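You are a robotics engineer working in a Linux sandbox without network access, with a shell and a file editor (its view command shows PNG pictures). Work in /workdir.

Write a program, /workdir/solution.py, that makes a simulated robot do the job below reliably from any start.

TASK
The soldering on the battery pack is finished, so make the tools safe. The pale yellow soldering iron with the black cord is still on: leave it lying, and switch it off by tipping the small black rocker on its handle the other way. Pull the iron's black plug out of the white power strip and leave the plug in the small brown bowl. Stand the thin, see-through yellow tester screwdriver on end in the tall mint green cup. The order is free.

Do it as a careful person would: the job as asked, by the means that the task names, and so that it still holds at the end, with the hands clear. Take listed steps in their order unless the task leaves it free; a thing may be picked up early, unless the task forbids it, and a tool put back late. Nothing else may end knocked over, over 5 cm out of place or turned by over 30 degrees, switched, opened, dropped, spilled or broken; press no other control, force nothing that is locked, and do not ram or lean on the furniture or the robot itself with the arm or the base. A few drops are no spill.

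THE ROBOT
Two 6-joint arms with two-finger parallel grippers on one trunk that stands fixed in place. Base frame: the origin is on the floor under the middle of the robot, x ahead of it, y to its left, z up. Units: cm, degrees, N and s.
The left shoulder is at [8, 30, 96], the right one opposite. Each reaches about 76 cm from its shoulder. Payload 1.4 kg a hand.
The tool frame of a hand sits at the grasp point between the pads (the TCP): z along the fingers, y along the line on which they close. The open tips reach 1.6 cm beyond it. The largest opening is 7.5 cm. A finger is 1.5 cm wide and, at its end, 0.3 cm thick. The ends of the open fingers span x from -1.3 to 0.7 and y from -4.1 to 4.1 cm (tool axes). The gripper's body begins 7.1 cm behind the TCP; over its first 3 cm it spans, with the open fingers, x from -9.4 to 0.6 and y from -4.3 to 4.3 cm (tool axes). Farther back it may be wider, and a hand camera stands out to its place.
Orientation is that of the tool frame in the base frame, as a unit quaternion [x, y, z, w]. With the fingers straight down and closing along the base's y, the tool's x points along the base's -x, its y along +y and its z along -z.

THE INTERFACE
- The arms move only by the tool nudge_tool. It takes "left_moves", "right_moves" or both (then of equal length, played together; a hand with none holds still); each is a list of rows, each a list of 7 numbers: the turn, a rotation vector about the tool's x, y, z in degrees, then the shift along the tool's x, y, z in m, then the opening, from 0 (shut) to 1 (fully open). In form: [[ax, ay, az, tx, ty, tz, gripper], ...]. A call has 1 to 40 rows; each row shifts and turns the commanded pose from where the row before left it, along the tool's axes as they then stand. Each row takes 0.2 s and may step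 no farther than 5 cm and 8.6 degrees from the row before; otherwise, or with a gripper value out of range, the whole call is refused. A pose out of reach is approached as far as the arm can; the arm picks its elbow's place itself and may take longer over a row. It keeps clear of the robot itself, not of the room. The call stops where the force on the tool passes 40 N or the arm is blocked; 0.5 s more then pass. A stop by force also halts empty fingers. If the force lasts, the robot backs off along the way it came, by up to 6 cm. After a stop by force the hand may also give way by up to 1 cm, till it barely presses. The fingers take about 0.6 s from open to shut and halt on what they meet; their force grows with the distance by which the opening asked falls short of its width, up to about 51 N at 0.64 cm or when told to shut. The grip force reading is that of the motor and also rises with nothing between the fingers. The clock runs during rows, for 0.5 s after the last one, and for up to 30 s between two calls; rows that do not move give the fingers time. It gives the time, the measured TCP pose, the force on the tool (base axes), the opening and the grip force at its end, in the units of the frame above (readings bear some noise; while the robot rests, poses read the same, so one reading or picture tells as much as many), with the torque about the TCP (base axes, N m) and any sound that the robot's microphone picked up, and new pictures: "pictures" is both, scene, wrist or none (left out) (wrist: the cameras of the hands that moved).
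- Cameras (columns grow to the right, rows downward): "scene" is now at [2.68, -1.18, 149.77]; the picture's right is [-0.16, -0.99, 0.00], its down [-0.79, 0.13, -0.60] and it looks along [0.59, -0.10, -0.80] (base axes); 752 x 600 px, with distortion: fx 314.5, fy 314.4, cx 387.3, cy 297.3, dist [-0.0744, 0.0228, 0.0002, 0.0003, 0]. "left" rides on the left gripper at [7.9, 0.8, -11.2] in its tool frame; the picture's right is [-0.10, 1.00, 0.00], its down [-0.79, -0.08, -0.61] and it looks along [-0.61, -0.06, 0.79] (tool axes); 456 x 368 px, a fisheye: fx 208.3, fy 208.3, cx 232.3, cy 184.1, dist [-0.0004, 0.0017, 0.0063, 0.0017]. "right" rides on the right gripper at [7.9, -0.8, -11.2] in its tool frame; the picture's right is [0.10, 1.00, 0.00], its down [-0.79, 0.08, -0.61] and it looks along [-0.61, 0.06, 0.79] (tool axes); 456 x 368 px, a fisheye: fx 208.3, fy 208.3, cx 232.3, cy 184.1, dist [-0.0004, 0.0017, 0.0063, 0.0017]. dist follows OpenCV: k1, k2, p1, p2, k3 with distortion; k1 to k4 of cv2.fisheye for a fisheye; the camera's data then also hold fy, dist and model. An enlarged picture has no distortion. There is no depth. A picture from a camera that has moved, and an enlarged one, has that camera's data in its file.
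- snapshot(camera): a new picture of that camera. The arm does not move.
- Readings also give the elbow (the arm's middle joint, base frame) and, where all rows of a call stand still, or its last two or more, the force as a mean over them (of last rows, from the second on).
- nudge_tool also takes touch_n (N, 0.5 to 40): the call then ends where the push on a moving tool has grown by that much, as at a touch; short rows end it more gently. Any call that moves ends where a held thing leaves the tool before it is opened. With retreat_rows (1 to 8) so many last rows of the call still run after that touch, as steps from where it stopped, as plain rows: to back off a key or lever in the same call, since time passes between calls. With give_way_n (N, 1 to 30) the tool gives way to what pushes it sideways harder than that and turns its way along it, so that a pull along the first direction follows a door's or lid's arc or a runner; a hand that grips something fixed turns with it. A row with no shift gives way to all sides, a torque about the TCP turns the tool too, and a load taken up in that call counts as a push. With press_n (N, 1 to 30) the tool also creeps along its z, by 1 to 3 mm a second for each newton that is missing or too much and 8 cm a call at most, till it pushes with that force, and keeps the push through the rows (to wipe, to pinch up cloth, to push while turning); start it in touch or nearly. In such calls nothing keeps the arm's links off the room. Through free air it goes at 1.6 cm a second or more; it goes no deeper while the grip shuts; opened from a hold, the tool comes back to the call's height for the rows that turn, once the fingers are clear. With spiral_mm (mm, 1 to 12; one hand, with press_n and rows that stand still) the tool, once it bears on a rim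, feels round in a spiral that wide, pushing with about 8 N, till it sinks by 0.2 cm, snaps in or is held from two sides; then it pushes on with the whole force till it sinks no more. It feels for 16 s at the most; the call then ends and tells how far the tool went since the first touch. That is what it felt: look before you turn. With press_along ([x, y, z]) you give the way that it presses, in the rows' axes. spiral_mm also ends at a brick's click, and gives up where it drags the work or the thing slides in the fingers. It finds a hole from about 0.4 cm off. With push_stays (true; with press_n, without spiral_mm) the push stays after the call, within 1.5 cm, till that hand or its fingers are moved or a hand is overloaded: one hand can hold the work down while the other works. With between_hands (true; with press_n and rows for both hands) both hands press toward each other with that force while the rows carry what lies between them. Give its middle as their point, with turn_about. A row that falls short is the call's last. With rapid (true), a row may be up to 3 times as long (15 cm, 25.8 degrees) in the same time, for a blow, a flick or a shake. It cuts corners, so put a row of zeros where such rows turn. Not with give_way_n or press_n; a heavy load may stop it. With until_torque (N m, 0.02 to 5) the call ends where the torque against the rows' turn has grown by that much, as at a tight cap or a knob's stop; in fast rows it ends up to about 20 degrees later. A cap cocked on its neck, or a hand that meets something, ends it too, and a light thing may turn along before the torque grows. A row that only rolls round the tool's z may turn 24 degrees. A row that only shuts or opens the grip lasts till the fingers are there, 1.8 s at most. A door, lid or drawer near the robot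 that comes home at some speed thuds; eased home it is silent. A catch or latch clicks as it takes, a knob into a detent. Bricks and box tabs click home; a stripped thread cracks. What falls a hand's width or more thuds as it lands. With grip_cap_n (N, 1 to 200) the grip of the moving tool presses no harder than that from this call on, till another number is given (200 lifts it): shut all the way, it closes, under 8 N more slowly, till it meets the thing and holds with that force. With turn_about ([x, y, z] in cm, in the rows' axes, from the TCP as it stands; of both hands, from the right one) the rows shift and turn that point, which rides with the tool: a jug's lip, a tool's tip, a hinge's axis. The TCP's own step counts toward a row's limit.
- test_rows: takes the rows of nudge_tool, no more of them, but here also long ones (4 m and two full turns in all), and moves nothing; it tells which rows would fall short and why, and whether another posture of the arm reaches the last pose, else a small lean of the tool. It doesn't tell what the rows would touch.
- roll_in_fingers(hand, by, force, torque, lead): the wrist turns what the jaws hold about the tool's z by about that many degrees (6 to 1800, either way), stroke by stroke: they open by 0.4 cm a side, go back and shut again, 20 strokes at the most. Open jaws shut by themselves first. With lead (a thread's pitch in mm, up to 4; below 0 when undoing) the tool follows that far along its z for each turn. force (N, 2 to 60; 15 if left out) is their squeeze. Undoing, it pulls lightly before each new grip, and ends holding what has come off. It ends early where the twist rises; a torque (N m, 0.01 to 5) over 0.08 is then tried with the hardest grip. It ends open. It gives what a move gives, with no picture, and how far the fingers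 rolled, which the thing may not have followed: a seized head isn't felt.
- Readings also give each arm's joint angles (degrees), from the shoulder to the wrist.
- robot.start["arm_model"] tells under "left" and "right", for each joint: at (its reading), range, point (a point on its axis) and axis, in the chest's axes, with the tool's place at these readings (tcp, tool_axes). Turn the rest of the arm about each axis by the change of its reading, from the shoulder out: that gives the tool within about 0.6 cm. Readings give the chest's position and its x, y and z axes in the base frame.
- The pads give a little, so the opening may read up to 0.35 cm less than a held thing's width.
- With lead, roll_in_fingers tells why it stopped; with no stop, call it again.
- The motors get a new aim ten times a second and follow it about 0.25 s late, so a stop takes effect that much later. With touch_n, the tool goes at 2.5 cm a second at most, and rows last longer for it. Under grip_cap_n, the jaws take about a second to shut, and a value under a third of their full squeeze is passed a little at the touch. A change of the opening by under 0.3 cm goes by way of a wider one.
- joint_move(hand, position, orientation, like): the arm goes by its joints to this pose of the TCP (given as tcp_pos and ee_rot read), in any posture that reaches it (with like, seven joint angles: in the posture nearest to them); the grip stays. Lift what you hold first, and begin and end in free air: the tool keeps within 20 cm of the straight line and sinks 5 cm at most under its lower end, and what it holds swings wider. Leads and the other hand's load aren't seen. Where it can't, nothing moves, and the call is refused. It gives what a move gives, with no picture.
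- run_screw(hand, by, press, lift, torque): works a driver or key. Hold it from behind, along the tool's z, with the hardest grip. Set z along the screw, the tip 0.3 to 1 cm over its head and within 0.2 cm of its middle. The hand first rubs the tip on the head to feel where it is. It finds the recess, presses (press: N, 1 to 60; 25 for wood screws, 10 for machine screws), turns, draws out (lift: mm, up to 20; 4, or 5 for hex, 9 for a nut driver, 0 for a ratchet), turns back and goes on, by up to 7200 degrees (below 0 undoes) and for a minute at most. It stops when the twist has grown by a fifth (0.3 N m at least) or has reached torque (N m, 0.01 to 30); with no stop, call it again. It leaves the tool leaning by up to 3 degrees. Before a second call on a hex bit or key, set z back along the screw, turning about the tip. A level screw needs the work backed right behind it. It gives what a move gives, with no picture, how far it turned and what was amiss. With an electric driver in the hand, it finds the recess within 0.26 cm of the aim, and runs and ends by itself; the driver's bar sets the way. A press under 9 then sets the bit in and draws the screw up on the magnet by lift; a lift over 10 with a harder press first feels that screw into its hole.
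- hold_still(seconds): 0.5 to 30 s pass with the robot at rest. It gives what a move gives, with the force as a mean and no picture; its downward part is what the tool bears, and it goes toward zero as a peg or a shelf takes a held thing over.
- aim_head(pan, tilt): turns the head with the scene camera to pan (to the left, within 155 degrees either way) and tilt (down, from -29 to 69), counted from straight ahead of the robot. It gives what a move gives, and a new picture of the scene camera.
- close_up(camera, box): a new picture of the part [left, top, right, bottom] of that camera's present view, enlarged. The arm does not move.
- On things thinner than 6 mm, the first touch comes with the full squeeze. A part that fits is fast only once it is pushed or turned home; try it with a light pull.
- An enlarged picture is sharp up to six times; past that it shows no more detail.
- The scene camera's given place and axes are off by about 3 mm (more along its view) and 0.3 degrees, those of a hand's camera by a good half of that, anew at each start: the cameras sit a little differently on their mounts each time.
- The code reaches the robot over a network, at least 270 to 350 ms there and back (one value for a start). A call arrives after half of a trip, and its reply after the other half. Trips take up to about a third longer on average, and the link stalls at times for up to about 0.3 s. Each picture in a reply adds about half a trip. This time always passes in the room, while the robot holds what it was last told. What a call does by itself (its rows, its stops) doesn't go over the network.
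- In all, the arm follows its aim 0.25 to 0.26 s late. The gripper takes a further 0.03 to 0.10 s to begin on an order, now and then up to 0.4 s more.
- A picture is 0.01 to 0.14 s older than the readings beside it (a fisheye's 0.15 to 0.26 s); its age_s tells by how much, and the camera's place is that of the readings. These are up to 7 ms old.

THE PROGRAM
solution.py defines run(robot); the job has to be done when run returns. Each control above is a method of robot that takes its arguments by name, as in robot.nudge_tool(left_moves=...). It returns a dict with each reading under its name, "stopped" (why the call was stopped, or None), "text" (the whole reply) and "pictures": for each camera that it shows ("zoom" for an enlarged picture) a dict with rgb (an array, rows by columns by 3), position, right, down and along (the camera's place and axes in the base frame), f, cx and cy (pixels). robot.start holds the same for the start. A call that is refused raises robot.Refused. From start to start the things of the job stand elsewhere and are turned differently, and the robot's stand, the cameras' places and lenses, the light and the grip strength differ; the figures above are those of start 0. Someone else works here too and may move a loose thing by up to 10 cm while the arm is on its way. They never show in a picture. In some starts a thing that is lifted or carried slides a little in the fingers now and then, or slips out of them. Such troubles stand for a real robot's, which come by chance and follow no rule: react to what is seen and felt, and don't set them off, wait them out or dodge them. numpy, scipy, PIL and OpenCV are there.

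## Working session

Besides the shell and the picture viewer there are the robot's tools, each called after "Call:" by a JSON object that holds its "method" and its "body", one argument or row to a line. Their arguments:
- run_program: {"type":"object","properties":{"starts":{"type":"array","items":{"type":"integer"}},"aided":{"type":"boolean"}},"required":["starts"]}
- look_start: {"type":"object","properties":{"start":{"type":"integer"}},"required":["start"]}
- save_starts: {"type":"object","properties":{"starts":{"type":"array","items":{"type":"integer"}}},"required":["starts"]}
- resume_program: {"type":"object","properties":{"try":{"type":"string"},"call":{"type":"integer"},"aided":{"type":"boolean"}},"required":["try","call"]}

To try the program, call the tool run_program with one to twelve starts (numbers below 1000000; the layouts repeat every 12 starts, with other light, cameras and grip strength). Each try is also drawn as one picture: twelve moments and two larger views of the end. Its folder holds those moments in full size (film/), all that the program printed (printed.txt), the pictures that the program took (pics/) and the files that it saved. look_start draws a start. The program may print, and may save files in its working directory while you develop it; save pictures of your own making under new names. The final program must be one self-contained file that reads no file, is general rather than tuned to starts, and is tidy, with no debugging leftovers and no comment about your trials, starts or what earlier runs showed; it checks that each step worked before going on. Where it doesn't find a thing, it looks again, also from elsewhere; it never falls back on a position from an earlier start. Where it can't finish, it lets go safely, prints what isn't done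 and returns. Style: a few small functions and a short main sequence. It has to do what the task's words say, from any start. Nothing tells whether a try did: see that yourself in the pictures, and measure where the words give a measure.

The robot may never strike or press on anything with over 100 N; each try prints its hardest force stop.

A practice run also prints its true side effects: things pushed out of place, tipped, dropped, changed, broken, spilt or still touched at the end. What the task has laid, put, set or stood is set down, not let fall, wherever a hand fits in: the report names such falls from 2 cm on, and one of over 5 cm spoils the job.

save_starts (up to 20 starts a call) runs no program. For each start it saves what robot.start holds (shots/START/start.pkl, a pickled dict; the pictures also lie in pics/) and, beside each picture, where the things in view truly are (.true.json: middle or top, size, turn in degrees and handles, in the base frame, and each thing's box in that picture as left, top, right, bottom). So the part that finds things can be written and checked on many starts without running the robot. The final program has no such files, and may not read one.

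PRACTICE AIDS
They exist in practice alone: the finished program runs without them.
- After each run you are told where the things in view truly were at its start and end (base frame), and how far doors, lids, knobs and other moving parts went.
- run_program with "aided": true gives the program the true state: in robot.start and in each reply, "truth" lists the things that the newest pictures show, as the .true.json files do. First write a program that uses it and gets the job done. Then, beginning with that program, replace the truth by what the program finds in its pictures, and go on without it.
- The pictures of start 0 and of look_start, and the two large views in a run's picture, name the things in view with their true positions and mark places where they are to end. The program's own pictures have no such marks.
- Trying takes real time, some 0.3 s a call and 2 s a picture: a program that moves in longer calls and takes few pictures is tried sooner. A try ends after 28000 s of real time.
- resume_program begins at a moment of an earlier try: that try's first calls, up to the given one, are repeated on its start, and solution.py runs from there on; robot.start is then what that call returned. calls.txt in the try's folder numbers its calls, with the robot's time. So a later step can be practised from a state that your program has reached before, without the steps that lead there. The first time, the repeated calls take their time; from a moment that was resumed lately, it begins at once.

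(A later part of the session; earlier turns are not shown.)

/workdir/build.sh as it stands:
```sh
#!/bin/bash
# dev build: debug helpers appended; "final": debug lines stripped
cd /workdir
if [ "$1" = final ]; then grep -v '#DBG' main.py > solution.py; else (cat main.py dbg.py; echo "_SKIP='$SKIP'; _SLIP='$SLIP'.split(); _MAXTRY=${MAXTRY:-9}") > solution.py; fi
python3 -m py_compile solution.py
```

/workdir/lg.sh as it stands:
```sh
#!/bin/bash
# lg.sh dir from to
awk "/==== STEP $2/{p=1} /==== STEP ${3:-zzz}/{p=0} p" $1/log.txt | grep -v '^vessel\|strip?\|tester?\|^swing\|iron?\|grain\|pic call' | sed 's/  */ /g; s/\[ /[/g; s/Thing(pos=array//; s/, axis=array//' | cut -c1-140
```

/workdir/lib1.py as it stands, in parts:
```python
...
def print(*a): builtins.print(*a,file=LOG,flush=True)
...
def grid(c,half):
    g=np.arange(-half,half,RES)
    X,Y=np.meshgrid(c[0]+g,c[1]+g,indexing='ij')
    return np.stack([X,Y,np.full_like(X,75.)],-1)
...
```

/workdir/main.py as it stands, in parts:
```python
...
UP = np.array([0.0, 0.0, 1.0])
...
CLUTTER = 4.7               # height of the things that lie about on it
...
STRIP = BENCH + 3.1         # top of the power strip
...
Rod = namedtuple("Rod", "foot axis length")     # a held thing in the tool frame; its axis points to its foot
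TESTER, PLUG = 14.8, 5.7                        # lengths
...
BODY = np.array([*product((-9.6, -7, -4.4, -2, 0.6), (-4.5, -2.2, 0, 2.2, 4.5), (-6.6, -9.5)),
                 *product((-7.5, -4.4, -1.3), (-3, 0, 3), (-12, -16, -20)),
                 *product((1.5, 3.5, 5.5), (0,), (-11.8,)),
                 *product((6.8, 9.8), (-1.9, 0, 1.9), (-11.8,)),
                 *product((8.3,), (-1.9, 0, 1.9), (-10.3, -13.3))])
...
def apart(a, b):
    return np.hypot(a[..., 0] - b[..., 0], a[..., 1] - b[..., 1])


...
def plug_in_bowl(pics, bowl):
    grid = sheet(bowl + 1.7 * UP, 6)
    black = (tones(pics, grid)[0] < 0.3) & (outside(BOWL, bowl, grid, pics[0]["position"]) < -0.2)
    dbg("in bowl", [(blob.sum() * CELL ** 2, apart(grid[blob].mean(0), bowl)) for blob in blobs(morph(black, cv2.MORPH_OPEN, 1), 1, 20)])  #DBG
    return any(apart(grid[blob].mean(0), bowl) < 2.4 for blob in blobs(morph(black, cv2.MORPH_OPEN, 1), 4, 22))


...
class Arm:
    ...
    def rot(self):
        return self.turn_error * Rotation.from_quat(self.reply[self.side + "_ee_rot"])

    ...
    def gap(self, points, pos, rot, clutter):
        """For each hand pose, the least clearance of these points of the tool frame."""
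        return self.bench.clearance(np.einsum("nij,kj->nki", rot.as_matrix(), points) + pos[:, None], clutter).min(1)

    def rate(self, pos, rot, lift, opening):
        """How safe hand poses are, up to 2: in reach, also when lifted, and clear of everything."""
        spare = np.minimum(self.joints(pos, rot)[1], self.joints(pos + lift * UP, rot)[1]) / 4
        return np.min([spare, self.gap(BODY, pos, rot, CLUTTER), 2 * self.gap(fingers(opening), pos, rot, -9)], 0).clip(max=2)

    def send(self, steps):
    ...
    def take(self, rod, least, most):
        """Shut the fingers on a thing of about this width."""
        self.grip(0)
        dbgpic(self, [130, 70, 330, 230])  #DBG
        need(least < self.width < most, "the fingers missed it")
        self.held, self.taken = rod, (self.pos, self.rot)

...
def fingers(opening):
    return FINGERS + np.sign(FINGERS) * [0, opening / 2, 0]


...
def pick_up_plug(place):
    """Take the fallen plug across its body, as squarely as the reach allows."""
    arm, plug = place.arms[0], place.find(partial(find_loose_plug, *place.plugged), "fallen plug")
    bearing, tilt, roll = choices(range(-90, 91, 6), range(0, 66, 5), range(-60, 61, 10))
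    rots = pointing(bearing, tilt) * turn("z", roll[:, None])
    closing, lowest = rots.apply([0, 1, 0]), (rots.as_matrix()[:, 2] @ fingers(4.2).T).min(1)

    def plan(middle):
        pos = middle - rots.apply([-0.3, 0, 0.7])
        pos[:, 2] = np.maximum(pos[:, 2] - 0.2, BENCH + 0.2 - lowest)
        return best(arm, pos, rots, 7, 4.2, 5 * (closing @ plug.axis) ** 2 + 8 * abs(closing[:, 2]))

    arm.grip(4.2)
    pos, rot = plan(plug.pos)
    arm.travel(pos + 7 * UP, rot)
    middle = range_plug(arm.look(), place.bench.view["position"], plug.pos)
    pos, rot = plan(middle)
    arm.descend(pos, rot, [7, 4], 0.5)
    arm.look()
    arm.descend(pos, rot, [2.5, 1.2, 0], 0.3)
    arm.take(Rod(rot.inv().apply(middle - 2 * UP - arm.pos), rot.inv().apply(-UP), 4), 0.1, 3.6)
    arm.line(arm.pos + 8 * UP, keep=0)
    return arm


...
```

```bash
cd /workdir && ./lg.sh runs/018_start169 "unplug 0" "unplug 1"; echo ------; ./lg.sh runs/018_start173 "unplug 1" "unplug 4" | head -90
```

```text
==== STEP unplug 0
FOUND bowl [57.02 -30.04 75. ]
FOUND plug ([63.93, -41.14, 78.1 ])([0., -1., 0.]))
 mv 17.4 r 5 [16.69 -59.24 102.49] F [0.7 0.7 0.6] w 4.99 
best right [63.94 -41.14 79.83] 0.0 34.0 [-12.03 60.7 44.56 41.33 -6.69 -10.02] 2.0 0.17
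 mv 21.8 r 17 [36.45 -37.36 102.19] F [-1.2 0.4 -1.4] w 4.99 
 mv 25.7 r 15 [63.74 -41.44 88.28] F [-12.5 2.7 -1.3] w 4.99 
look right True [-0.7 -0.71 -0.07 3.06 0.46 -1.5 ] tcp [63.74 -41.44 88.28]
best right [63.94 -41.14 79.83] 0.0 34.0 [-10.41 61.26 43.61 40.81 -4.21 -11.55] 2.0 0.17
 mv 29.2 r 5 [64.29 -41.01 85.32] F [1.6 -0.5 1.9] w 4.99 
 mv 30.5 r 2 [63.97 -41.11 84.66] F [-1.7 0.2 0.7] w 4.99 
look right True [-0.66 -0.63 -0.13 3.08 0.44 -1.5 ] tcp [64.67 -40.4 84.73]
best right [63.94 -41.14 79.83] 0.0 34.0 [-10.5 61.19 43.62 40.9 -4.23 -11.63] 2.0 0.17
 mv 33.7 r 4 [63.82 -41.07 82.2 ] F [1.7 -0.6 1.1] w 4.99 
 mv 35.2 r 3 [63.98 -41.12 81. ] F [-3.6 0.9 1.5] w 4.99 
 mv 36.7 r 3 [64.04 -41.11 79.96] F [2.2 0.1 2.5] w 4.99 
 mv 38.8 r 5 [64.02 -41.06 79.93] F [-4.5 1. 3.1] w 3.56 
SETBACK unplug the fingers missed it
 mv 41.4 r 5 [64.07 -40.79 79.96] F [2. -0.4 2.9] w 5.04 
 mv 44.5 r 11 [63.85 -40.69 86.9 ] F [-2. -0.8 -2.6] w 5.04 
 mv 48.4 r 15 [36.23 -36.85 102.03] F [2.9 0.1 0.6] w 5.04 
 mv 53.0 r 18 [16.09 -59.74 102.17] F [-0.1 -1. 0. ] w 5.04 
FOUND bowl [57.02 -30.04 75. ]
in bowl []
------
==== STEP unplug 1
FOUND bowl [56.8 -24.25 75. ]
loose? [72.19 -41.04 78.1 ] 8.26
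FOUND fallen plug ([72.19, -41.04, 78.1 ])([0.66, -0.75, -0. ]))
 mv 70.9 r 5 [16.55 -59.75 102.34] F [-0.4 1.4 -0.4] w 4.21 
best right [71.63 -40.54 78.06] -42.0 55.0 [-1.97 75.76 29.66 25.69 33.15 23.92] 1.65 0.07
 mv 75.5 r 18 [37.26 -30.09 102.25] F [2.4 -0.7 1.3] w 4.21 
 mv 80.1 r 19 [71.45 -40.72 85.49] F [-17. 0.4 1.2] w 4.21 
look right True [0.04 -0.64 -0.27 2.01 -0.04 0.64] tcp [71.6 -40.06 85.51]
range 0.96 [70.04 -39.82 80.32]
best right [69.5 -39.33 80.34] -42.0 50.0 [-1.51 68.67 34.45 34.16 31.75 27.74] 1.92 0.07
 mv 83.0 r 4 [69.64 -39.52 83.81] F [16.2 -1.2 -1.3] w 4.21 
 mv 84.2 r 2 [69.33 -39.36 83.81] F [8.8 -0.4 0.5] w 4.21 
 TRUE plug (69.4, -39.2, 81.0, -98.0, 16) [78.0, 83.9]
look right True [-0.01 -0.64 -0.35 2.07 -0.05 0.28] tcp [69.29 -38.72 84.08]
 mv 86.5 r 2 [69.62 -39.17 83.46] F [4.5 -0.8 -0.4] w 4.21 
 mv 88.2 r 4 [69.84 -39.2 82.9 ] F [-3.1 -0.2 1.9] w 4.21 
 mv 89.8 r 4 [69.31 -39.22 80.03] F [-14.3 0.2 2. ] w 4.21 
 mv 91.0 r 2 [69.52 -39.34 80.07] F [-6.6 -0.5 1.5] w 4.21 
 mv 93.0 r 5 [69.64 -39.37 79.97] F [2.5 -0.2 0.4] w 2.24 
 TRUE plug (70.1, -39.3, 81.0, -136.0, 18) [78.1, 84.0]
 mv 96.2 r 10 [69.39 -39.38 86.43] F [1.7 -0.6 -1.7] w 2.21 
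best right [55.61 -23.25 77.38] -40.0 35.0 [14.67 49.3 70.64 38.32 29.85 48.58] 1.4 0.36
 mv 100.3 r 16 [56.72 -24.46 84.99] F [5. 0. -0.5] w 2.21 
 TRUE plug (57.2, -24.5, 86.0, -132.0, 2) [83.1, 88.8]
 TRUE iron (37.8, -1.7, 76.0, -118.0, 5) [74.9, 77.1]
look right True [-0.02 -0.59 -0.13 2.16 0.33 -0.63] tcp [56.73 -23.82 85.34]
RECHECK [56.86 -24.28 75. ]
held Rod(foot=array([0.89, -0. , 1.67])([0.77, 0. , 0.64]), length=4) Rod(foot=array([0.89, -0. , 1.67]), axis=array([0.77, 0. , 0.64]), len
 mv 102.9 r 2 [56.44 -24.05 85.14] F [2.9 -0.2 -0.5] w 2.21 
 mv 105.0 r 6 [55.98 -23.03 82.24] F [0.5 -1.1 1.8] w 2.21 
 mv 106.7 r 5 [55.48 -23.18 78.35] F [-3.2 -1.4 1.7] w 2.21 
 mv 108.1 r 3 [55.79 -23.2 77.6 ] F [-1.6 0.1 1.9] w 2.21 
 TRUE plug (56.4, -23.3, 78.4, -131.0, 3) [75.6, 81.3]
 mv 110.6 r 5 [55.79 -23.27 77.6 ] F [-1.2 1. 1.4] w 3.4 
 TRUE plug (57.1, -23.8, 78.3, -145.0, 13) [75.3, 81.4]
 mv 114.4 r 13 [55.51 -23.41 87.04] F [-0.5 0.3 -3.4] w 3.4 
 mv 117.8 r 12 [36.9 -19.46 102.52] F [7. 1.4 2.8] w 3.4 
 mv 123.0 r 22 [16.7 -59.86 102.21] F [-0.6 2.8 -1.7] w 3.4 
 TRUE plug (57.8, -25.7, 77.8, -158.0, 45) [75.0, 80.6]
FOUND bowl [56.79 -24.29 75. ]
in bowl [(8.832, 2.6737826868975305)]
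==== STEP unplug 2
FOUND bowl [56.79 -24.29 75. ]
loose? [57.51 -25.8 78.1 ] 7.32
FOUND fallen plug ([57.51, -25.8 , 78.1 ])([0.66, -0.75, 0. ]))
 mv 132.9 r 5 [16.69 -59.88 102.21] F [-0.2 2.1 -0.5] w 4.21 
best right [57.2 -25.27 78.36] -60.0 30.0 [11.38 58.03 49.92 61.14 30.31 67.56] 1.15 0.18
 mv 138.3 r 22 [38.25 -20.07 102.83] F [-3.4 -1. -2.9] w 4.21 
 mv 141.9 r 14 [57.07 -25.32 85.79] F [-10.9 -3.3 -0.2] w 4.21 
look right True [-0.08 -0.49 -0.09 2.23 0.05 -0.96] tcp [57.09 -24.73 85.92]
range 0.96 [58.08 -26.05 77.36]
best right [57.42 -26.21 77.5 ] 18.0 40.0 [2.26 44.48 84.3 12.69 -8.9 -4.35] 0.33 4.54
 mv 152.3 r 43 [57.3 -26.07 83.5 ] F [1.5 0.2 -1.6] w 4.21 
 mv 153.7 r 43 [57.42 -26.01 83.59] F [4. 0.5 -0.2] w 4.21 
 mv 155.3 r 4 [57.8 -26.1 82.78] F [-0.8 1.2 2.4] w 4.21 
 mv 156.7 r 3 [57.56 -26.24 81.59] F [-0.1 1.6 1.8] w 4.21 
 TRUE plug (58.5, -24.7, 76.9, -138.0, 64) [74.9, 78.9]
look right True [-0. -0.33 0.14 1.98 0.42 0.23] tcp [57.64 -25.75 81.68]
 mv 159.3 r 3 [57.49 -26.23 80.15] F [3.1 0.8 1. ] w 4.21 
 mv 160.7 r 3 [57.85 -26.2 79.65] F [-0.5 -0.3 4.7] w 4.21 
 mv 162.3 r 4 [57.7 -26.4 77.03] F [-3.3 -0.2 3.3] w 4.21 
 mv 163.5 r 2 [57.67 -26.23 77.06] F [2.8 0.2 0.4] w 4.21 
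 mv 164.7 r 2 [57.48 -26.36 77.1 ] F [8.9 0.9 -3.2] w 4.21 
 mv 165.9 r 2 [57. -26.19 77.11] F [4.1 0.9 -1.1] w 4.21 
 mv 167.1 r 2 [56.84 -26.31 77.11] F [2.5 1.5 -1.4] w 4.21 
 mv 173.7 r 5 [57.3 -25.69 78.12] F [-0.2 0.1 2.1] w 2.11 
 TRUE plug (57.1, -25.3, 78.5, -159.0, 62) [76.1, 81.0]
 TRUE bowl (56.1, -22.7, 76.8, -47.0, 8) [74.6, 79.0]
 mv 176.9 r 10 [56.34 -25.9 83.62] F [1.4 0.5 -3.2] w 2.11 
best right [54.74 -24.6 77.52] 29.72 26.33 [3.81 47.67 72.9 35.26 -9.25 -2.62] 1.13 0.44
 mv 179.3 r 7 [55.62 -24.93 84.61] F [-1.8 -0.6 -1.8] w 2.11 
 TRUE plug (55.5, -24.6, 85.0, -145.0, 77) [83.2, 86.8]
 TRUE bowl (54.1, -22.2, 83.4, -45.0, 19) [80.6, 86.2]
look right True [-0.07 -0.57 0.07 1.82 0.62 -0.72] tcp [55.62 -24.6 84.47]
RECHECK [59.19 -24.25 75. ]
held Rod(foot=array([0.14, -0.16, 2.16])([0.63, -0.11, 0.77]), length=4) Rod(foot=array([0.14, -0.16, 2.16]), axis=array([0.63, -0.11, 0.77]
best right [57.14 -24.56 77.52] 29.72 26.33 [3.84 52.69 63.16 39.92 -9.75 -3.42] 1.13 0.42
 mv 182.8 r 3 [58.02 -24.9 84.67] F [-6.5 -1.3 -1.7] w 2.11 
 TRUE plug (58.0, -24.4, 85.1, -145.0, 77) [83.3, 87.0]
 TRUE bowl (56.5, -22.0, 83.5, -45.0, 19) [80.7, 86.3]
look right True [-0.06 -0.62 0.08 1.83 0.73 -0.7 ] tcp [58.09 -24.33 84.6 ]
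RECHECK [61.96 -24.02 75. ]
held Rod(foot=array([0.14, -0.16, 2.16])([0.63, -0.11, 0.77]), length=4) Rod(foot=array([0.14, -0.16, 2.16]), axis=array([0.63, -0.11, 0.77]
best right [59.91 -24.33 77.52] 29.72 26.33 [3.96 59.22 50.54 45.87 -9.68 -3.3 ] 1.13 0.42
 mv 186.5 r 3 [60.67 -24.56 84.61] F [3.9 -0.3 -0.8] w 2.11 
 TRUE plug (60.7, -24.0, 85.0, -144.0, 77) [83.2, 86.8]
 TRUE bowl (59.2, -21.6, 83.4, -45.0, 19) [80.6, 86.2]
look right True [-0.12 -0.67 0.08 2.01 0.74 -0.65] tcp [60.73 -23.94 84.53]
RECHECK [64.77 -23.61 75. ]
```

```bash
cd /workdir && cat w.py; ./lg.sh runs/018_start177 "unplug 1" "unplug 5" | grep -v "^ mv.*w 4\.[0-9]* *$" | head -70
```

```text
import sys,glob,json,mont
# montage of hand pictures of a run
D=sys.argv[1]; fs=sorted(glob.glob(D+'/pics/*_zoom.png'))
out=[f for f in fs if json.load(open(f[:-4]+'.json'))['position'][2]<140]
a,b=(int(sys.argv[2]),int(sys.argv[3])) if len(sys.argv)>3 else (0,99)
print(len(out)); mont.mont(out[a:b],'pics/a.png',5,380)
==== STEP unplug 1
FOUND bowl [58.83 -32.37 75. ]
loose? [76.94 -41.14 78.1 ] 8.98
FOUND fallen plug ([76.94, -41.14, 78.1 ])([0.84, -0.54, -0. ]))
best right [76.4 -40.62 78.01] -36.0 60.0 [-4.52 82.36 19.73 17.61 26.33 35.75] 0.79 2.63
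 TRUE plug (74.0, -39.1, 81.1, -92.0, 6) [78.2, 84.1]
look right False [-0.44 0.08 -1.5 0.97 3.77 -1.07] tcp [76.83 -40.56 86.26]
range 0.3 [72.74 -38.9 82.17]
best right [72.09 -38.53 82.13] -30.0 55.0 [-3.09 64.14 42.84 16.85 21.34 14.88] 2.0 0.01
 TRUE plug (73.9, -39.4, 81.1, -93.0, 3) [78.2, 83.9]
look right True [-0.07 -0.06 -1.4 0.36 3.35 -1.52] tcp [72.56 -38.53 85.45]
 mv 100.2 r 5 [72.15 -38.46 82.02] F [-7.5 -0.2 1.4] w 0.06 
 TRUE plug (74.6, -40.2, 81.1, -114.0, 18) [78.0, 84.2]
SETBACK unplug the fingers missed it
 mv 102.7 r 5 [72.15 -38.47 82.01] F [-5.9 0.5 1.6] w 1.54 
 mv 105.3 r 9 [72.01 -38.44 86.67] F [0.8 -0.4 -2.4] w 1.54 
 mv 109.7 r 18 [37.6 -30.79 100.82] F [3.8 -0.2 0.2] w 1.54 
 mv 114.0 r 17 [16.82 -59.36 100.79] F [0.2 0.3 -1.7] w 1.54 
 TRUE plug (76.3, -33.9, 76.4, 64.0, 106) [74.4, 78.3]
FOUND bowl [58.83 -32.37 75. ]
in bowl []
==== STEP unplug 2
FOUND bowl [58.83 -32.37 75. ]
loose? [74.59 -33. 78.1 ] 12.05
FOUND fallen plug ([74.59, -33. , 78.1 ])([0.43, -0.9 , -0. ]))
best right [74.03 -32.49 77.99] -42.0 60.0 [5.47 78.53 25.19 22.29 38.88 26.69] 1.29 0.72
look right True [-0.29 0.01 -1.22 -0.61 2.77 -1.22] tcp [74.24 -32.26 86.74]
range 0.92 [76.02 -33.62 76.67]
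best right [75.39 -33.23 77.21] -24.0 55.0 [-0.4 76.98 28.86 18.7 17.79 33.85] 1.91 3.29
look right True [-0.11 0.27 -1.33 0.26 3.06 -1.48] tcp [75.74 -33.28 82.92]
 mv 149.7 r 5 [75.62 -33.01 77.49] F [-5.4 0.5 1.7] w 0.0 
 TRUE plug (78.2, -35.6, 76.1, 118.0, 101) [74.5, 77.8]
SETBACK unplug the fingers missed it
 mv 152.6 r 5 [75.61 -32.91 77.31] F [3.8 0.7 -0.8] w 1.5 
 mv 156.2 r 14 [75.63 -32.95 87.78] F [-6.6 0.5 -2.4] w 1.5 
 mv 160.8 r 19 [38.06 -27.6 101.04] F [1.5 1. 1.2] w 1.5 
 mv 165.5 r 19 [16.74 -59.08 100.72] F [0.8 -2.1 1.6] w 1.5 
 TRUE plug (78.1, -35.5, 76.1, 121.0, 96) [74.7, 77.6]
FOUND bowl [58.83 -32.37 75. ]
in bowl []
==== STEP unplug 3
FOUND bowl [58.83 -32.37 75. ]
loose? [76.34 -34.88 78.1 ] 10.78
FOUND fallen plug ([76.34, -34.88, 78.1 ])([0.64, -0.77, 0. ]))
best right [75.73 -34.43 77.99] -36.0 60.0 [2.19 82.19 18.61 21.74 31.37 20.12] 0.53 0.3
look right False [-0.11 0.27 -1.33 0.26 3.06 -1.48] tcp [76.29 -34.49 87.56]
range 0.32 [73.44 -33.56 80.93]
best right [72.93 -33. 80.76] -48.0 65.0 [6.34 73.37 32.31 18.51 46.58 28.5 ] 2.0 0.01
look right True [0.05 -0.2 -1.21 -0.46 2.88 -1.23] tcp [72.92 -33.36 85.45]
 mv 203.6 r 5 [72.84 -33.08 80.43] F [0.7 -0.2 -2.3] w 0.0 
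SETBACK unplug the fingers missed it
 mv 206.0 r 5 [72.85 -33.08 80.46] F [0.4 -0.3 -2.3] w 1.5 
 mv 208.4 r 8 [72.79 -33.14 86.61] F [-1.1 -1.3 -4.1] w 1.5 
 mv 213.1 r 19 [37.63 -24.39 101.11] F [3.6 0.3 1.6] w 1.5 
 mv 217.9 r 20 [16.94 -59.49 100.99] F [3.8 -5.6 4.3] w 1.5 
FOUND bowl [58.83 -32.37 75. ]
in bowl []
==== STEP unplug 4
FOUND bowl [58.83 -32.37 75. ]
loose? [76.36 -34.87 78.1 ] 10.68
FOUND fallen plug ([76.36, -34.87, 78.1 ])([0.64, -0.77, 0. ]))
best right [75.75 -34.43 77.99] -36.0 60.0 [2.56 82.01 18.8 22.46 31.47 21.22] 0.54 0.3
look right False [0.05 -0.2 -1.21 -0.46 2.88 -1.23] tcp [75.67 -34.28 86.03]
range 0.17 [77.73 -35.49 76.77]
best right [77.13 -35.03 77.16] -30.0 60.0 [-0.29 81.79 22.62 16.21 24.12 35.64] 0.52 2.5
look right True [-0.15 0.34 -1.37 -0.13 3.58 -1.14] tcp [77.07 -34.77 82.64]
 mv 257.6 r 5 [77.28 -35.68 77.68] F [-3. 1.9 7.5] w 1.57 
 TRUE plug (78.3, -35.8, 76.2, 159.0, 102) [74.4, 78.0]
 mv 261.2 r 12 [76.43 -35.01 79.15] F [15.5 0.2 -5.8] w 1.54 
best right [58.41 -32.03 78.45] -39.1 55.97 [5.88 42.87 94.07 -7.51 35.16 31. ] 2.0 0.38
```

```bash
cd /workdir && python3 w.py runs/018_start169 0 10; ./lg.sh runs/018_start169 "unplug 1" "unplug 2" | head -24; grep -n "TRUE plug" runs/018_start169/log.txt | head
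```

```text
12
==== STEP unplug 1
FOUND bowl [57.02 -30.04 75. ]
FOUND plug ([63.92, -41.14, 78.1 ])([0., 1., 0.]))
 mv 63.5 r 5 [16.06 -59.77 102.18] F [0.4 1.3 -0.9] w 5.04 
best right [63.94 -41.14 79.83] 0.0 34.0 [-10.5 61.18 43.63 40.9 -4.23 -11.63] 2.0 0.17
 mv 68.0 r 18 [35.98 -37.35 102.03] F [2. -0.7 1.4] w 5.04 
 mv 72.0 r 15 [63.82 -41.41 88.22] F [-11.5 1.1 -1.4] w 5.04 
look right True [-0.67 -0.7 -0.11 3.08 0.5 -1.36] tcp [64.48 -40.78 88.35]
best right [63.94 -41.14 79.83] 0.0 34.0 [-10.41 61.11 43.85 40.68 -4.12 -11.45] 2.0 0.17
 mv 75.5 r 5 [64.16 -41.16 85.1 ] F [3.7 -1.2 1.2] w 5.04 
look right True [-0.71 -0.71 -0.15 3.05 0.48 -1.36] tcp [64.83 -40.46 85.21]
best right [63.94 -41.14 79.83] 0.0 34.0 [-10.4 61.21 43.54 40.91 -4.13 -11.42] 2.0 0.17
 mv 78.7 r 4 [64.05 -41.11 82.59] F [1. -0.8 1.3] w 5.04 
 mv 80.1 r 3 [63.97 -41.03 80.82] F [0.9 0. 2.5] w 5.04 
 mv 81.6 r 3 [63.94 -41.12 79.94] F [0.3 -0.1 1.3] w 5.04 
 mv 88.3 r 5 [63.93 -40.78 79.96] F [-7.3 2.3 2.2] w 2.78 
 TRUE plug (64.5, -40.4, 79.6, -87.0, 3) [76.7, 82.4]
 mv 94.1 r 22 [63.7 -40.77 87.98] F [-2.9 0.5 -1.7] w 2.18 heard: pop
 mv 96.2 r 6 [63.14 -40.12 83.4 ] F [13.9 -3.4 -1.1] w 2.18 
 mv 98.3 r 5 [63.12 -40.06 83.36] F [6.3 -1.4 -0.6] w 3.98 
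 mv 100.3 r 6 [62.69 -40.02 86.86] F [0.8 -0.5 -2.7] w 3.98 
SETBACK unplug test slip
 mv 102.2 r 5 [62.81 -40.02 87.4 ] F [-0.3 -0.7 -2.5] w 5.49 
 mv 106.2 r 15 [36.39 -36.53 101.97] F [3.6 -0.6 1.4] w 5.49 
1:    TRUE plug (64.5, -40.5, 79.6, -90.0, 0) [76.7, 82.4]
82:    TRUE plug (64.5, -40.4, 79.6, -87.0, 3) [76.7, 82.4]
94:    TRUE plug (64.7, -39.7, 81.0, -93.0, 15) [78.1, 84.0]
122:    TRUE plug (65.2, -39.6, 80.9, -99.0, 25) [78.0, 83.8]
130:    TRUE plug (65.7, -40.0, 80.9, -121.0, 31) [77.9, 84.0]
136:    TRUE plug (58.0, -30.2, 87.0, -126.0, 23) [84.0, 90.1]
149:    TRUE plug (57.1, -28.8, 78.5, -125.0, 23) [75.4, 81.6]
152:    TRUE plug (58.4, -30.6, 77.8, -156.0, 44) [74.9, 80.8]
159:    TRUE plug (58.5, -31.4, 77.1, -163.0, 67) [74.8, 79.4]
```

View /workdir/pics/a.png

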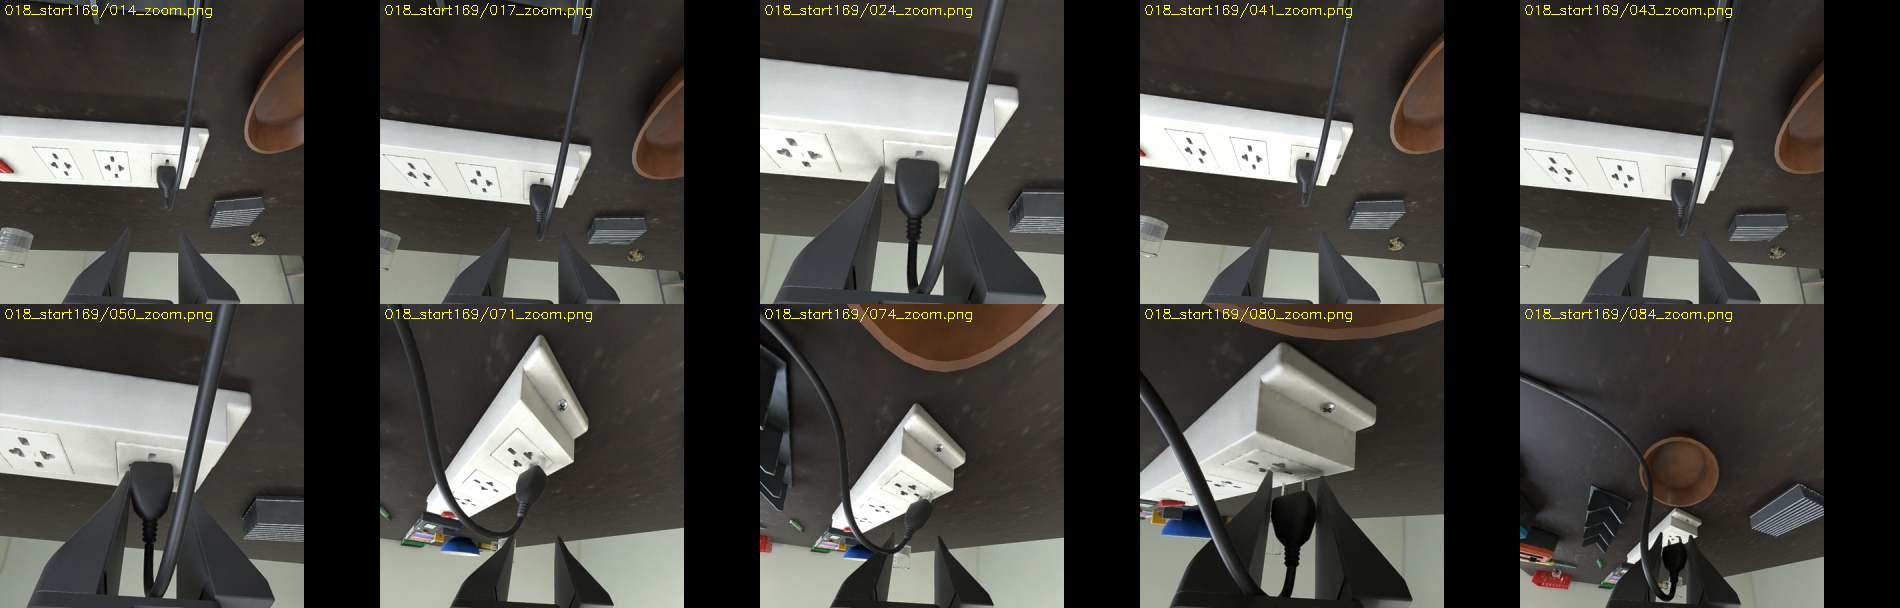

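```bash
cd /workdir && cat > t4.py <<'E'
import glob,re
for D in sorted(glob.glob('runs/01[5-8]_start*')):
    try: L=open(D+'/log.txt').read().split('\n')
    except: continue
    inside=False; prev=None; seen=False
    for k,l in enumerate(L):
        if '==== STEP' in l: inside='unplug' in l; seen=False; plug=False
        if inside and l.startswith('FOUND plug Thing'): plug=True
        m=re.match(r'\s+mv ([\d.]+) r (\d+) \[(.*?)\] F \[(.*?)\] w ([\d.]+)(.*)',l)
        if m and inside:
            t=float(m[1]); w=float(m[5])
            if plug and not seen and prev and prev[1]>4.9 and w<4.5:
                seen=True
                nxt=[x for x in L[k+1:k+6] if ' mv ' in x][0]
                print(D[5:], 'dt %.1f'%(t-prev[0]), 'w',w, 'z',m[3].split()[2], 'Fz before',prev[2].split()[2], '|', re.sub(r'.*\] w','w',nxt)[:70])
            prev=(t,w,m[4])
E
python3 t4.py
```

```text
015_start144 dt 2.3 w 2.2 z 79.9 Fz before 2.4 | w 2.2  heard: pop
015_start145 dt 2.2 w 2.18 z 79.84 Fz before 2.3 | w 2.18  heard: pop
015_start146 dt 2.2 w 2.21 z 79.69 Fz before 1.4 | w 2.21  heard: pop
015_start148 dt 2.3 w 2.21 z 80.03 Fz before 1.1 | w 2.21  heard: pop
015_start149 dt 2.0 w 2.19 z 79.97 Fz before 2.5 | w 2.19  heard: pop
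015_start150 dt 2.0 w 2.6 z 79.46 Fz before 2. | w 2.6  heard: pop
015_start151 dt 2.0 w 2.58 z 79.72 Fz before 2.2 | w 2.58  heard: pop
015_start152 dt 2.1 w 2.19 z 79.86 Fz before 3. | w 2.19  heard: pop
015_start153 dt 2.0 w 2.55 z 80.26 Fz before 10.6 | w 1.91 
015_start154 dt 2.2 w 2.58 z 79.8 Fz before 2.6 | w 2.58  heard: pop
015_start155 dt 2.3 w 2.21 z 79.96 Fz before 1.9 | w 2.21  heard: pop
017_start156 dt 2.1 w 2.18 z 80. Fz before 1.1 | w 2.18  heard: pop
017_start157 dt 2.1 w 2.19 z 80.14 Fz before 2.7 | w 0.0 stopped in row 18 (right hand): the held thing left the tool; th
017_start157 dt 2.1 w 3.21 z 80.04 Fz before 4.2 | w 4.71 
017_start158 dt 2.1 w 2.2 z 79.89 Fz before 1.3 | w 2.2  heard: pop
017_start159 dt 2.2 w 2.22 z 79.94 Fz before 2.3 | w 2.22  heard: pop
017_start160 dt 2.2 w 2.21 z 79.92 Fz before 2.6 | w 2.21  heard: pop
017_start161 dt 2.0 w 2.21 z 80.02 Fz before 1.2 | w 2.19  heard: pop
017_start162 dt 2.1 w 2.62 z 79.79 Fz before 2.9 | w 2.62  heard: pop
017_start163 dt 2.1 w 2.59 z 79.81 Fz before 1.9 | w 2.59  heard: pop
017_start164 dt 2.1 w 2.21 z 80.1 Fz before 2.8 | w 2.18  heard: pop
017_start165 dt 2.1 w 2.49 z 79.89 Fz before 5. | w 1.81  heard: pop
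017_start166 dt 2.4 w 2.2 z 79.75 Fz before 1.6 | w 2.18  heard: pop
017_start167 dt 2.2 w 2.18 z 80.15 Fz before 5.2 | w 2.18  heard: pop
018_start168 dt 2.1 w 2.2 z 79.8 Fz before 1.4 | w 2.2  heard: pop
018_start169 dt 2.1 w 3.56 z 79.93 Fz before 2.5 | w 5.04 
018_start169 dt 6.7 w 2.78 z 79.96 Fz before 1.3 | w 2.18  heard: pop
018_start170 dt 2.0 w 2.2 z 79.77 Fz before 2.9 | w 2.17  heard: pop
018_start170 dt 2.1 w 3.3 z 79.78 Fz before 1.5 | w 4.8 
018_start171 dt 2.1 w 2.63 z 79.67 Fz before 2.7 | w 2.59  heard: pop
018_start172 dt 2.1 w 2.2 z 79.94 Fz before 1. | w 2.2  heard: pop
018_start173 dt 3.0 w 2.21 z 80.04 Fz before 1.4 | w 2.21  heard: pop
018_start174 dt 2.1 w 2.59 z 79.72 Fz before 1.8 | w 2.59  heard: pop
018_start175 dt 2.0 w 2.6 z 79.63 Fz before 2.5 | w 2.6  heard: pop
018_start176 dt 2.1 w 2.2 z 79.93 Fz before 2.3 | w 2.2  heard: pop
018_start176 dt 2.3 w 2.2 z 80.01 Fz before 2.9 | w 2.2 
018_start177 dt 2.0 w 2.5 z 79.55 Fz before 2. | w 2.5  heard: pop
018_start178 dt 2.3 w 2.18 z 80.06 Fz before 5.5 | w 2.18  heard: pop
018_start179 dt 2.2 w 2.2 z 79.93 Fz before 2.8 | w 2.2  heard: pop
```

```bash
cd /workdir && cat > t5.py <<'E'
import glob,re,math
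rows=[]
for D in sorted(glob.glob('runs/01[1-8]_start*')):
    try: L=open(D+'/log.txt').read().split('\n')
    except: continue
    plug=bowl=None; last=None
    for l in L:
        m=re.match(r'\s+TRUE (plug|bowl) (\(.*?\))',l)
        if m:
            if m[1]=='plug': plug=eval(m[2])
            else: bowl=eval(m[2])
        if l.startswith('in bowl') and plug and bowl:
            try: v=eval(l[8:])
            except Exception as e: continue
            if not isinstance(v,list): continue
            off=math.hypot(plug[0]-bowl[0],plug[1]-bowl[1])
            key=(plug,bowl)
            if key!=last and off<7: rows.append((round(off,1),plug[2],plug[4],[(round(a,1),round(b,1)) for a,b in v],D[5:]))
            last=key
for r in sorted(rows): print(*r)
E
python3 t5.py
```

```text
0.1 78.2 12 [(8.0, 1.6)] 018_start171
0.3 76.9 75 [(7.6, 0.1)] 017_start156
0.4 78.2 2 [(7.9, 1.9)] 018_start178
0.5 76.9 74 [(11.9, 0.3)] 018_start172
0.6 76.4 82 [(12.8, 1.4)] 017_start167
0.6 76.7 85 [(7.2, 0.8)] 018_start177
0.7 76.7 85 [(7.8, 0.8)] 017_start163
0.7 77.0 79 [(10.1, 1.0)] 018_start168
0.8 76.7 82 [(7.6, 0.8)] 017_start161
0.8 76.8 78 [(8.7, 0.9)] 018_start174
0.8 77.0 101 [(13.4, 0.8)] 017_start165
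0.9 76.7 83 [(13.2, 0.6)] 018_start179
1.1 76.8 77 [(7.4, 1.2)] 017_start159
1.2 76.6 74 [(9.4, 1.2)] 018_start176
1.3 76.8 67 [(8.2, 1.3), (1.2, 4.6)] 018_start175
1.3 77.2 66 [(8.6, 1.4)] 017_start158
1.6 76.9 73 [(9.2, 1.8)] 017_start160
1.7 77.1 68 [(7.8, 1.4)] 017_start166
1.7 77.4 117 [(6.2, 1.5), (2.6, 4.2)] 017_start162
2.0 77.1 67 [(11.7, 2.0)] 018_start169
2.0 77.8 45 [(8.8, 2.7)] 018_start173
2.2 77.3 72 [(12.3, 1.6)] 018_start173
2.3 77.3 65 [(7.1, 1.9)] 018_start170
2.3 78.2 99 [(9.1, 3.6)] 018_start174
2.5 77.2 67 [(9.4, 2.9)] 018_start168
2.7 77.2 66 [(9.4, 3.1)] 018_start168
4.1 79.1 4 [] 017_start162
5.1 78.7 36 [] 017_start162
5.8 77.9 23 [] 017_start159
6.2 76.9 63 [] 017_start160
6.4 76.9 64 [] 017_start159
6.4 77.3 84 [] 017_start166
6.6 75.8 90 [] 017_start157
6.8 76.6 72 [] 017_start162
```

```bash
cd /workdir && cp main.py main_v4.py && python3 - <<'E'
s=open('main.py').read()
s=s.replace("apart(grid[blob].mean(0), bowl) < 2.4 for","apart(grid[blob].mean(0), bowl) < 3.3 for")
s=s.replace("""        return np.min([spare, self.gap(BODY, pos, rot, CLUTTER), 2 * self.gap(fingers(opening), pos, rot, -9)], 0).clip(max=2)
""","""        jaws = np.concatenate([fingers(opening * part) for part in (1, 0.6, 0.2)])
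        return np.min([spare, self.gap(BODY, pos, rot, CLUTTER), 2 * self.gap(jaws, pos, rot, -9)], 0).clip(max=2)
""")
s=s.replace("""    arm.take(Rod(rot.inv().apply(middle - 2 * UP - arm.pos), rot.inv().apply(-UP), 4), 0.1, 3.6)
""","""    length = PLUG if middle[2] > STRIP + 1.6 else 4
    arm.take(Rod(rot.inv().apply(middle - length / 2 * UP - arm.pos), rot.inv().apply(-UP), length), 0.1, 3.6)
""")
open('main.py','w').write(s)
E
SKIP="switch_off unplug" SLIP=tester ./build.sh
```

```text
(no output)
```

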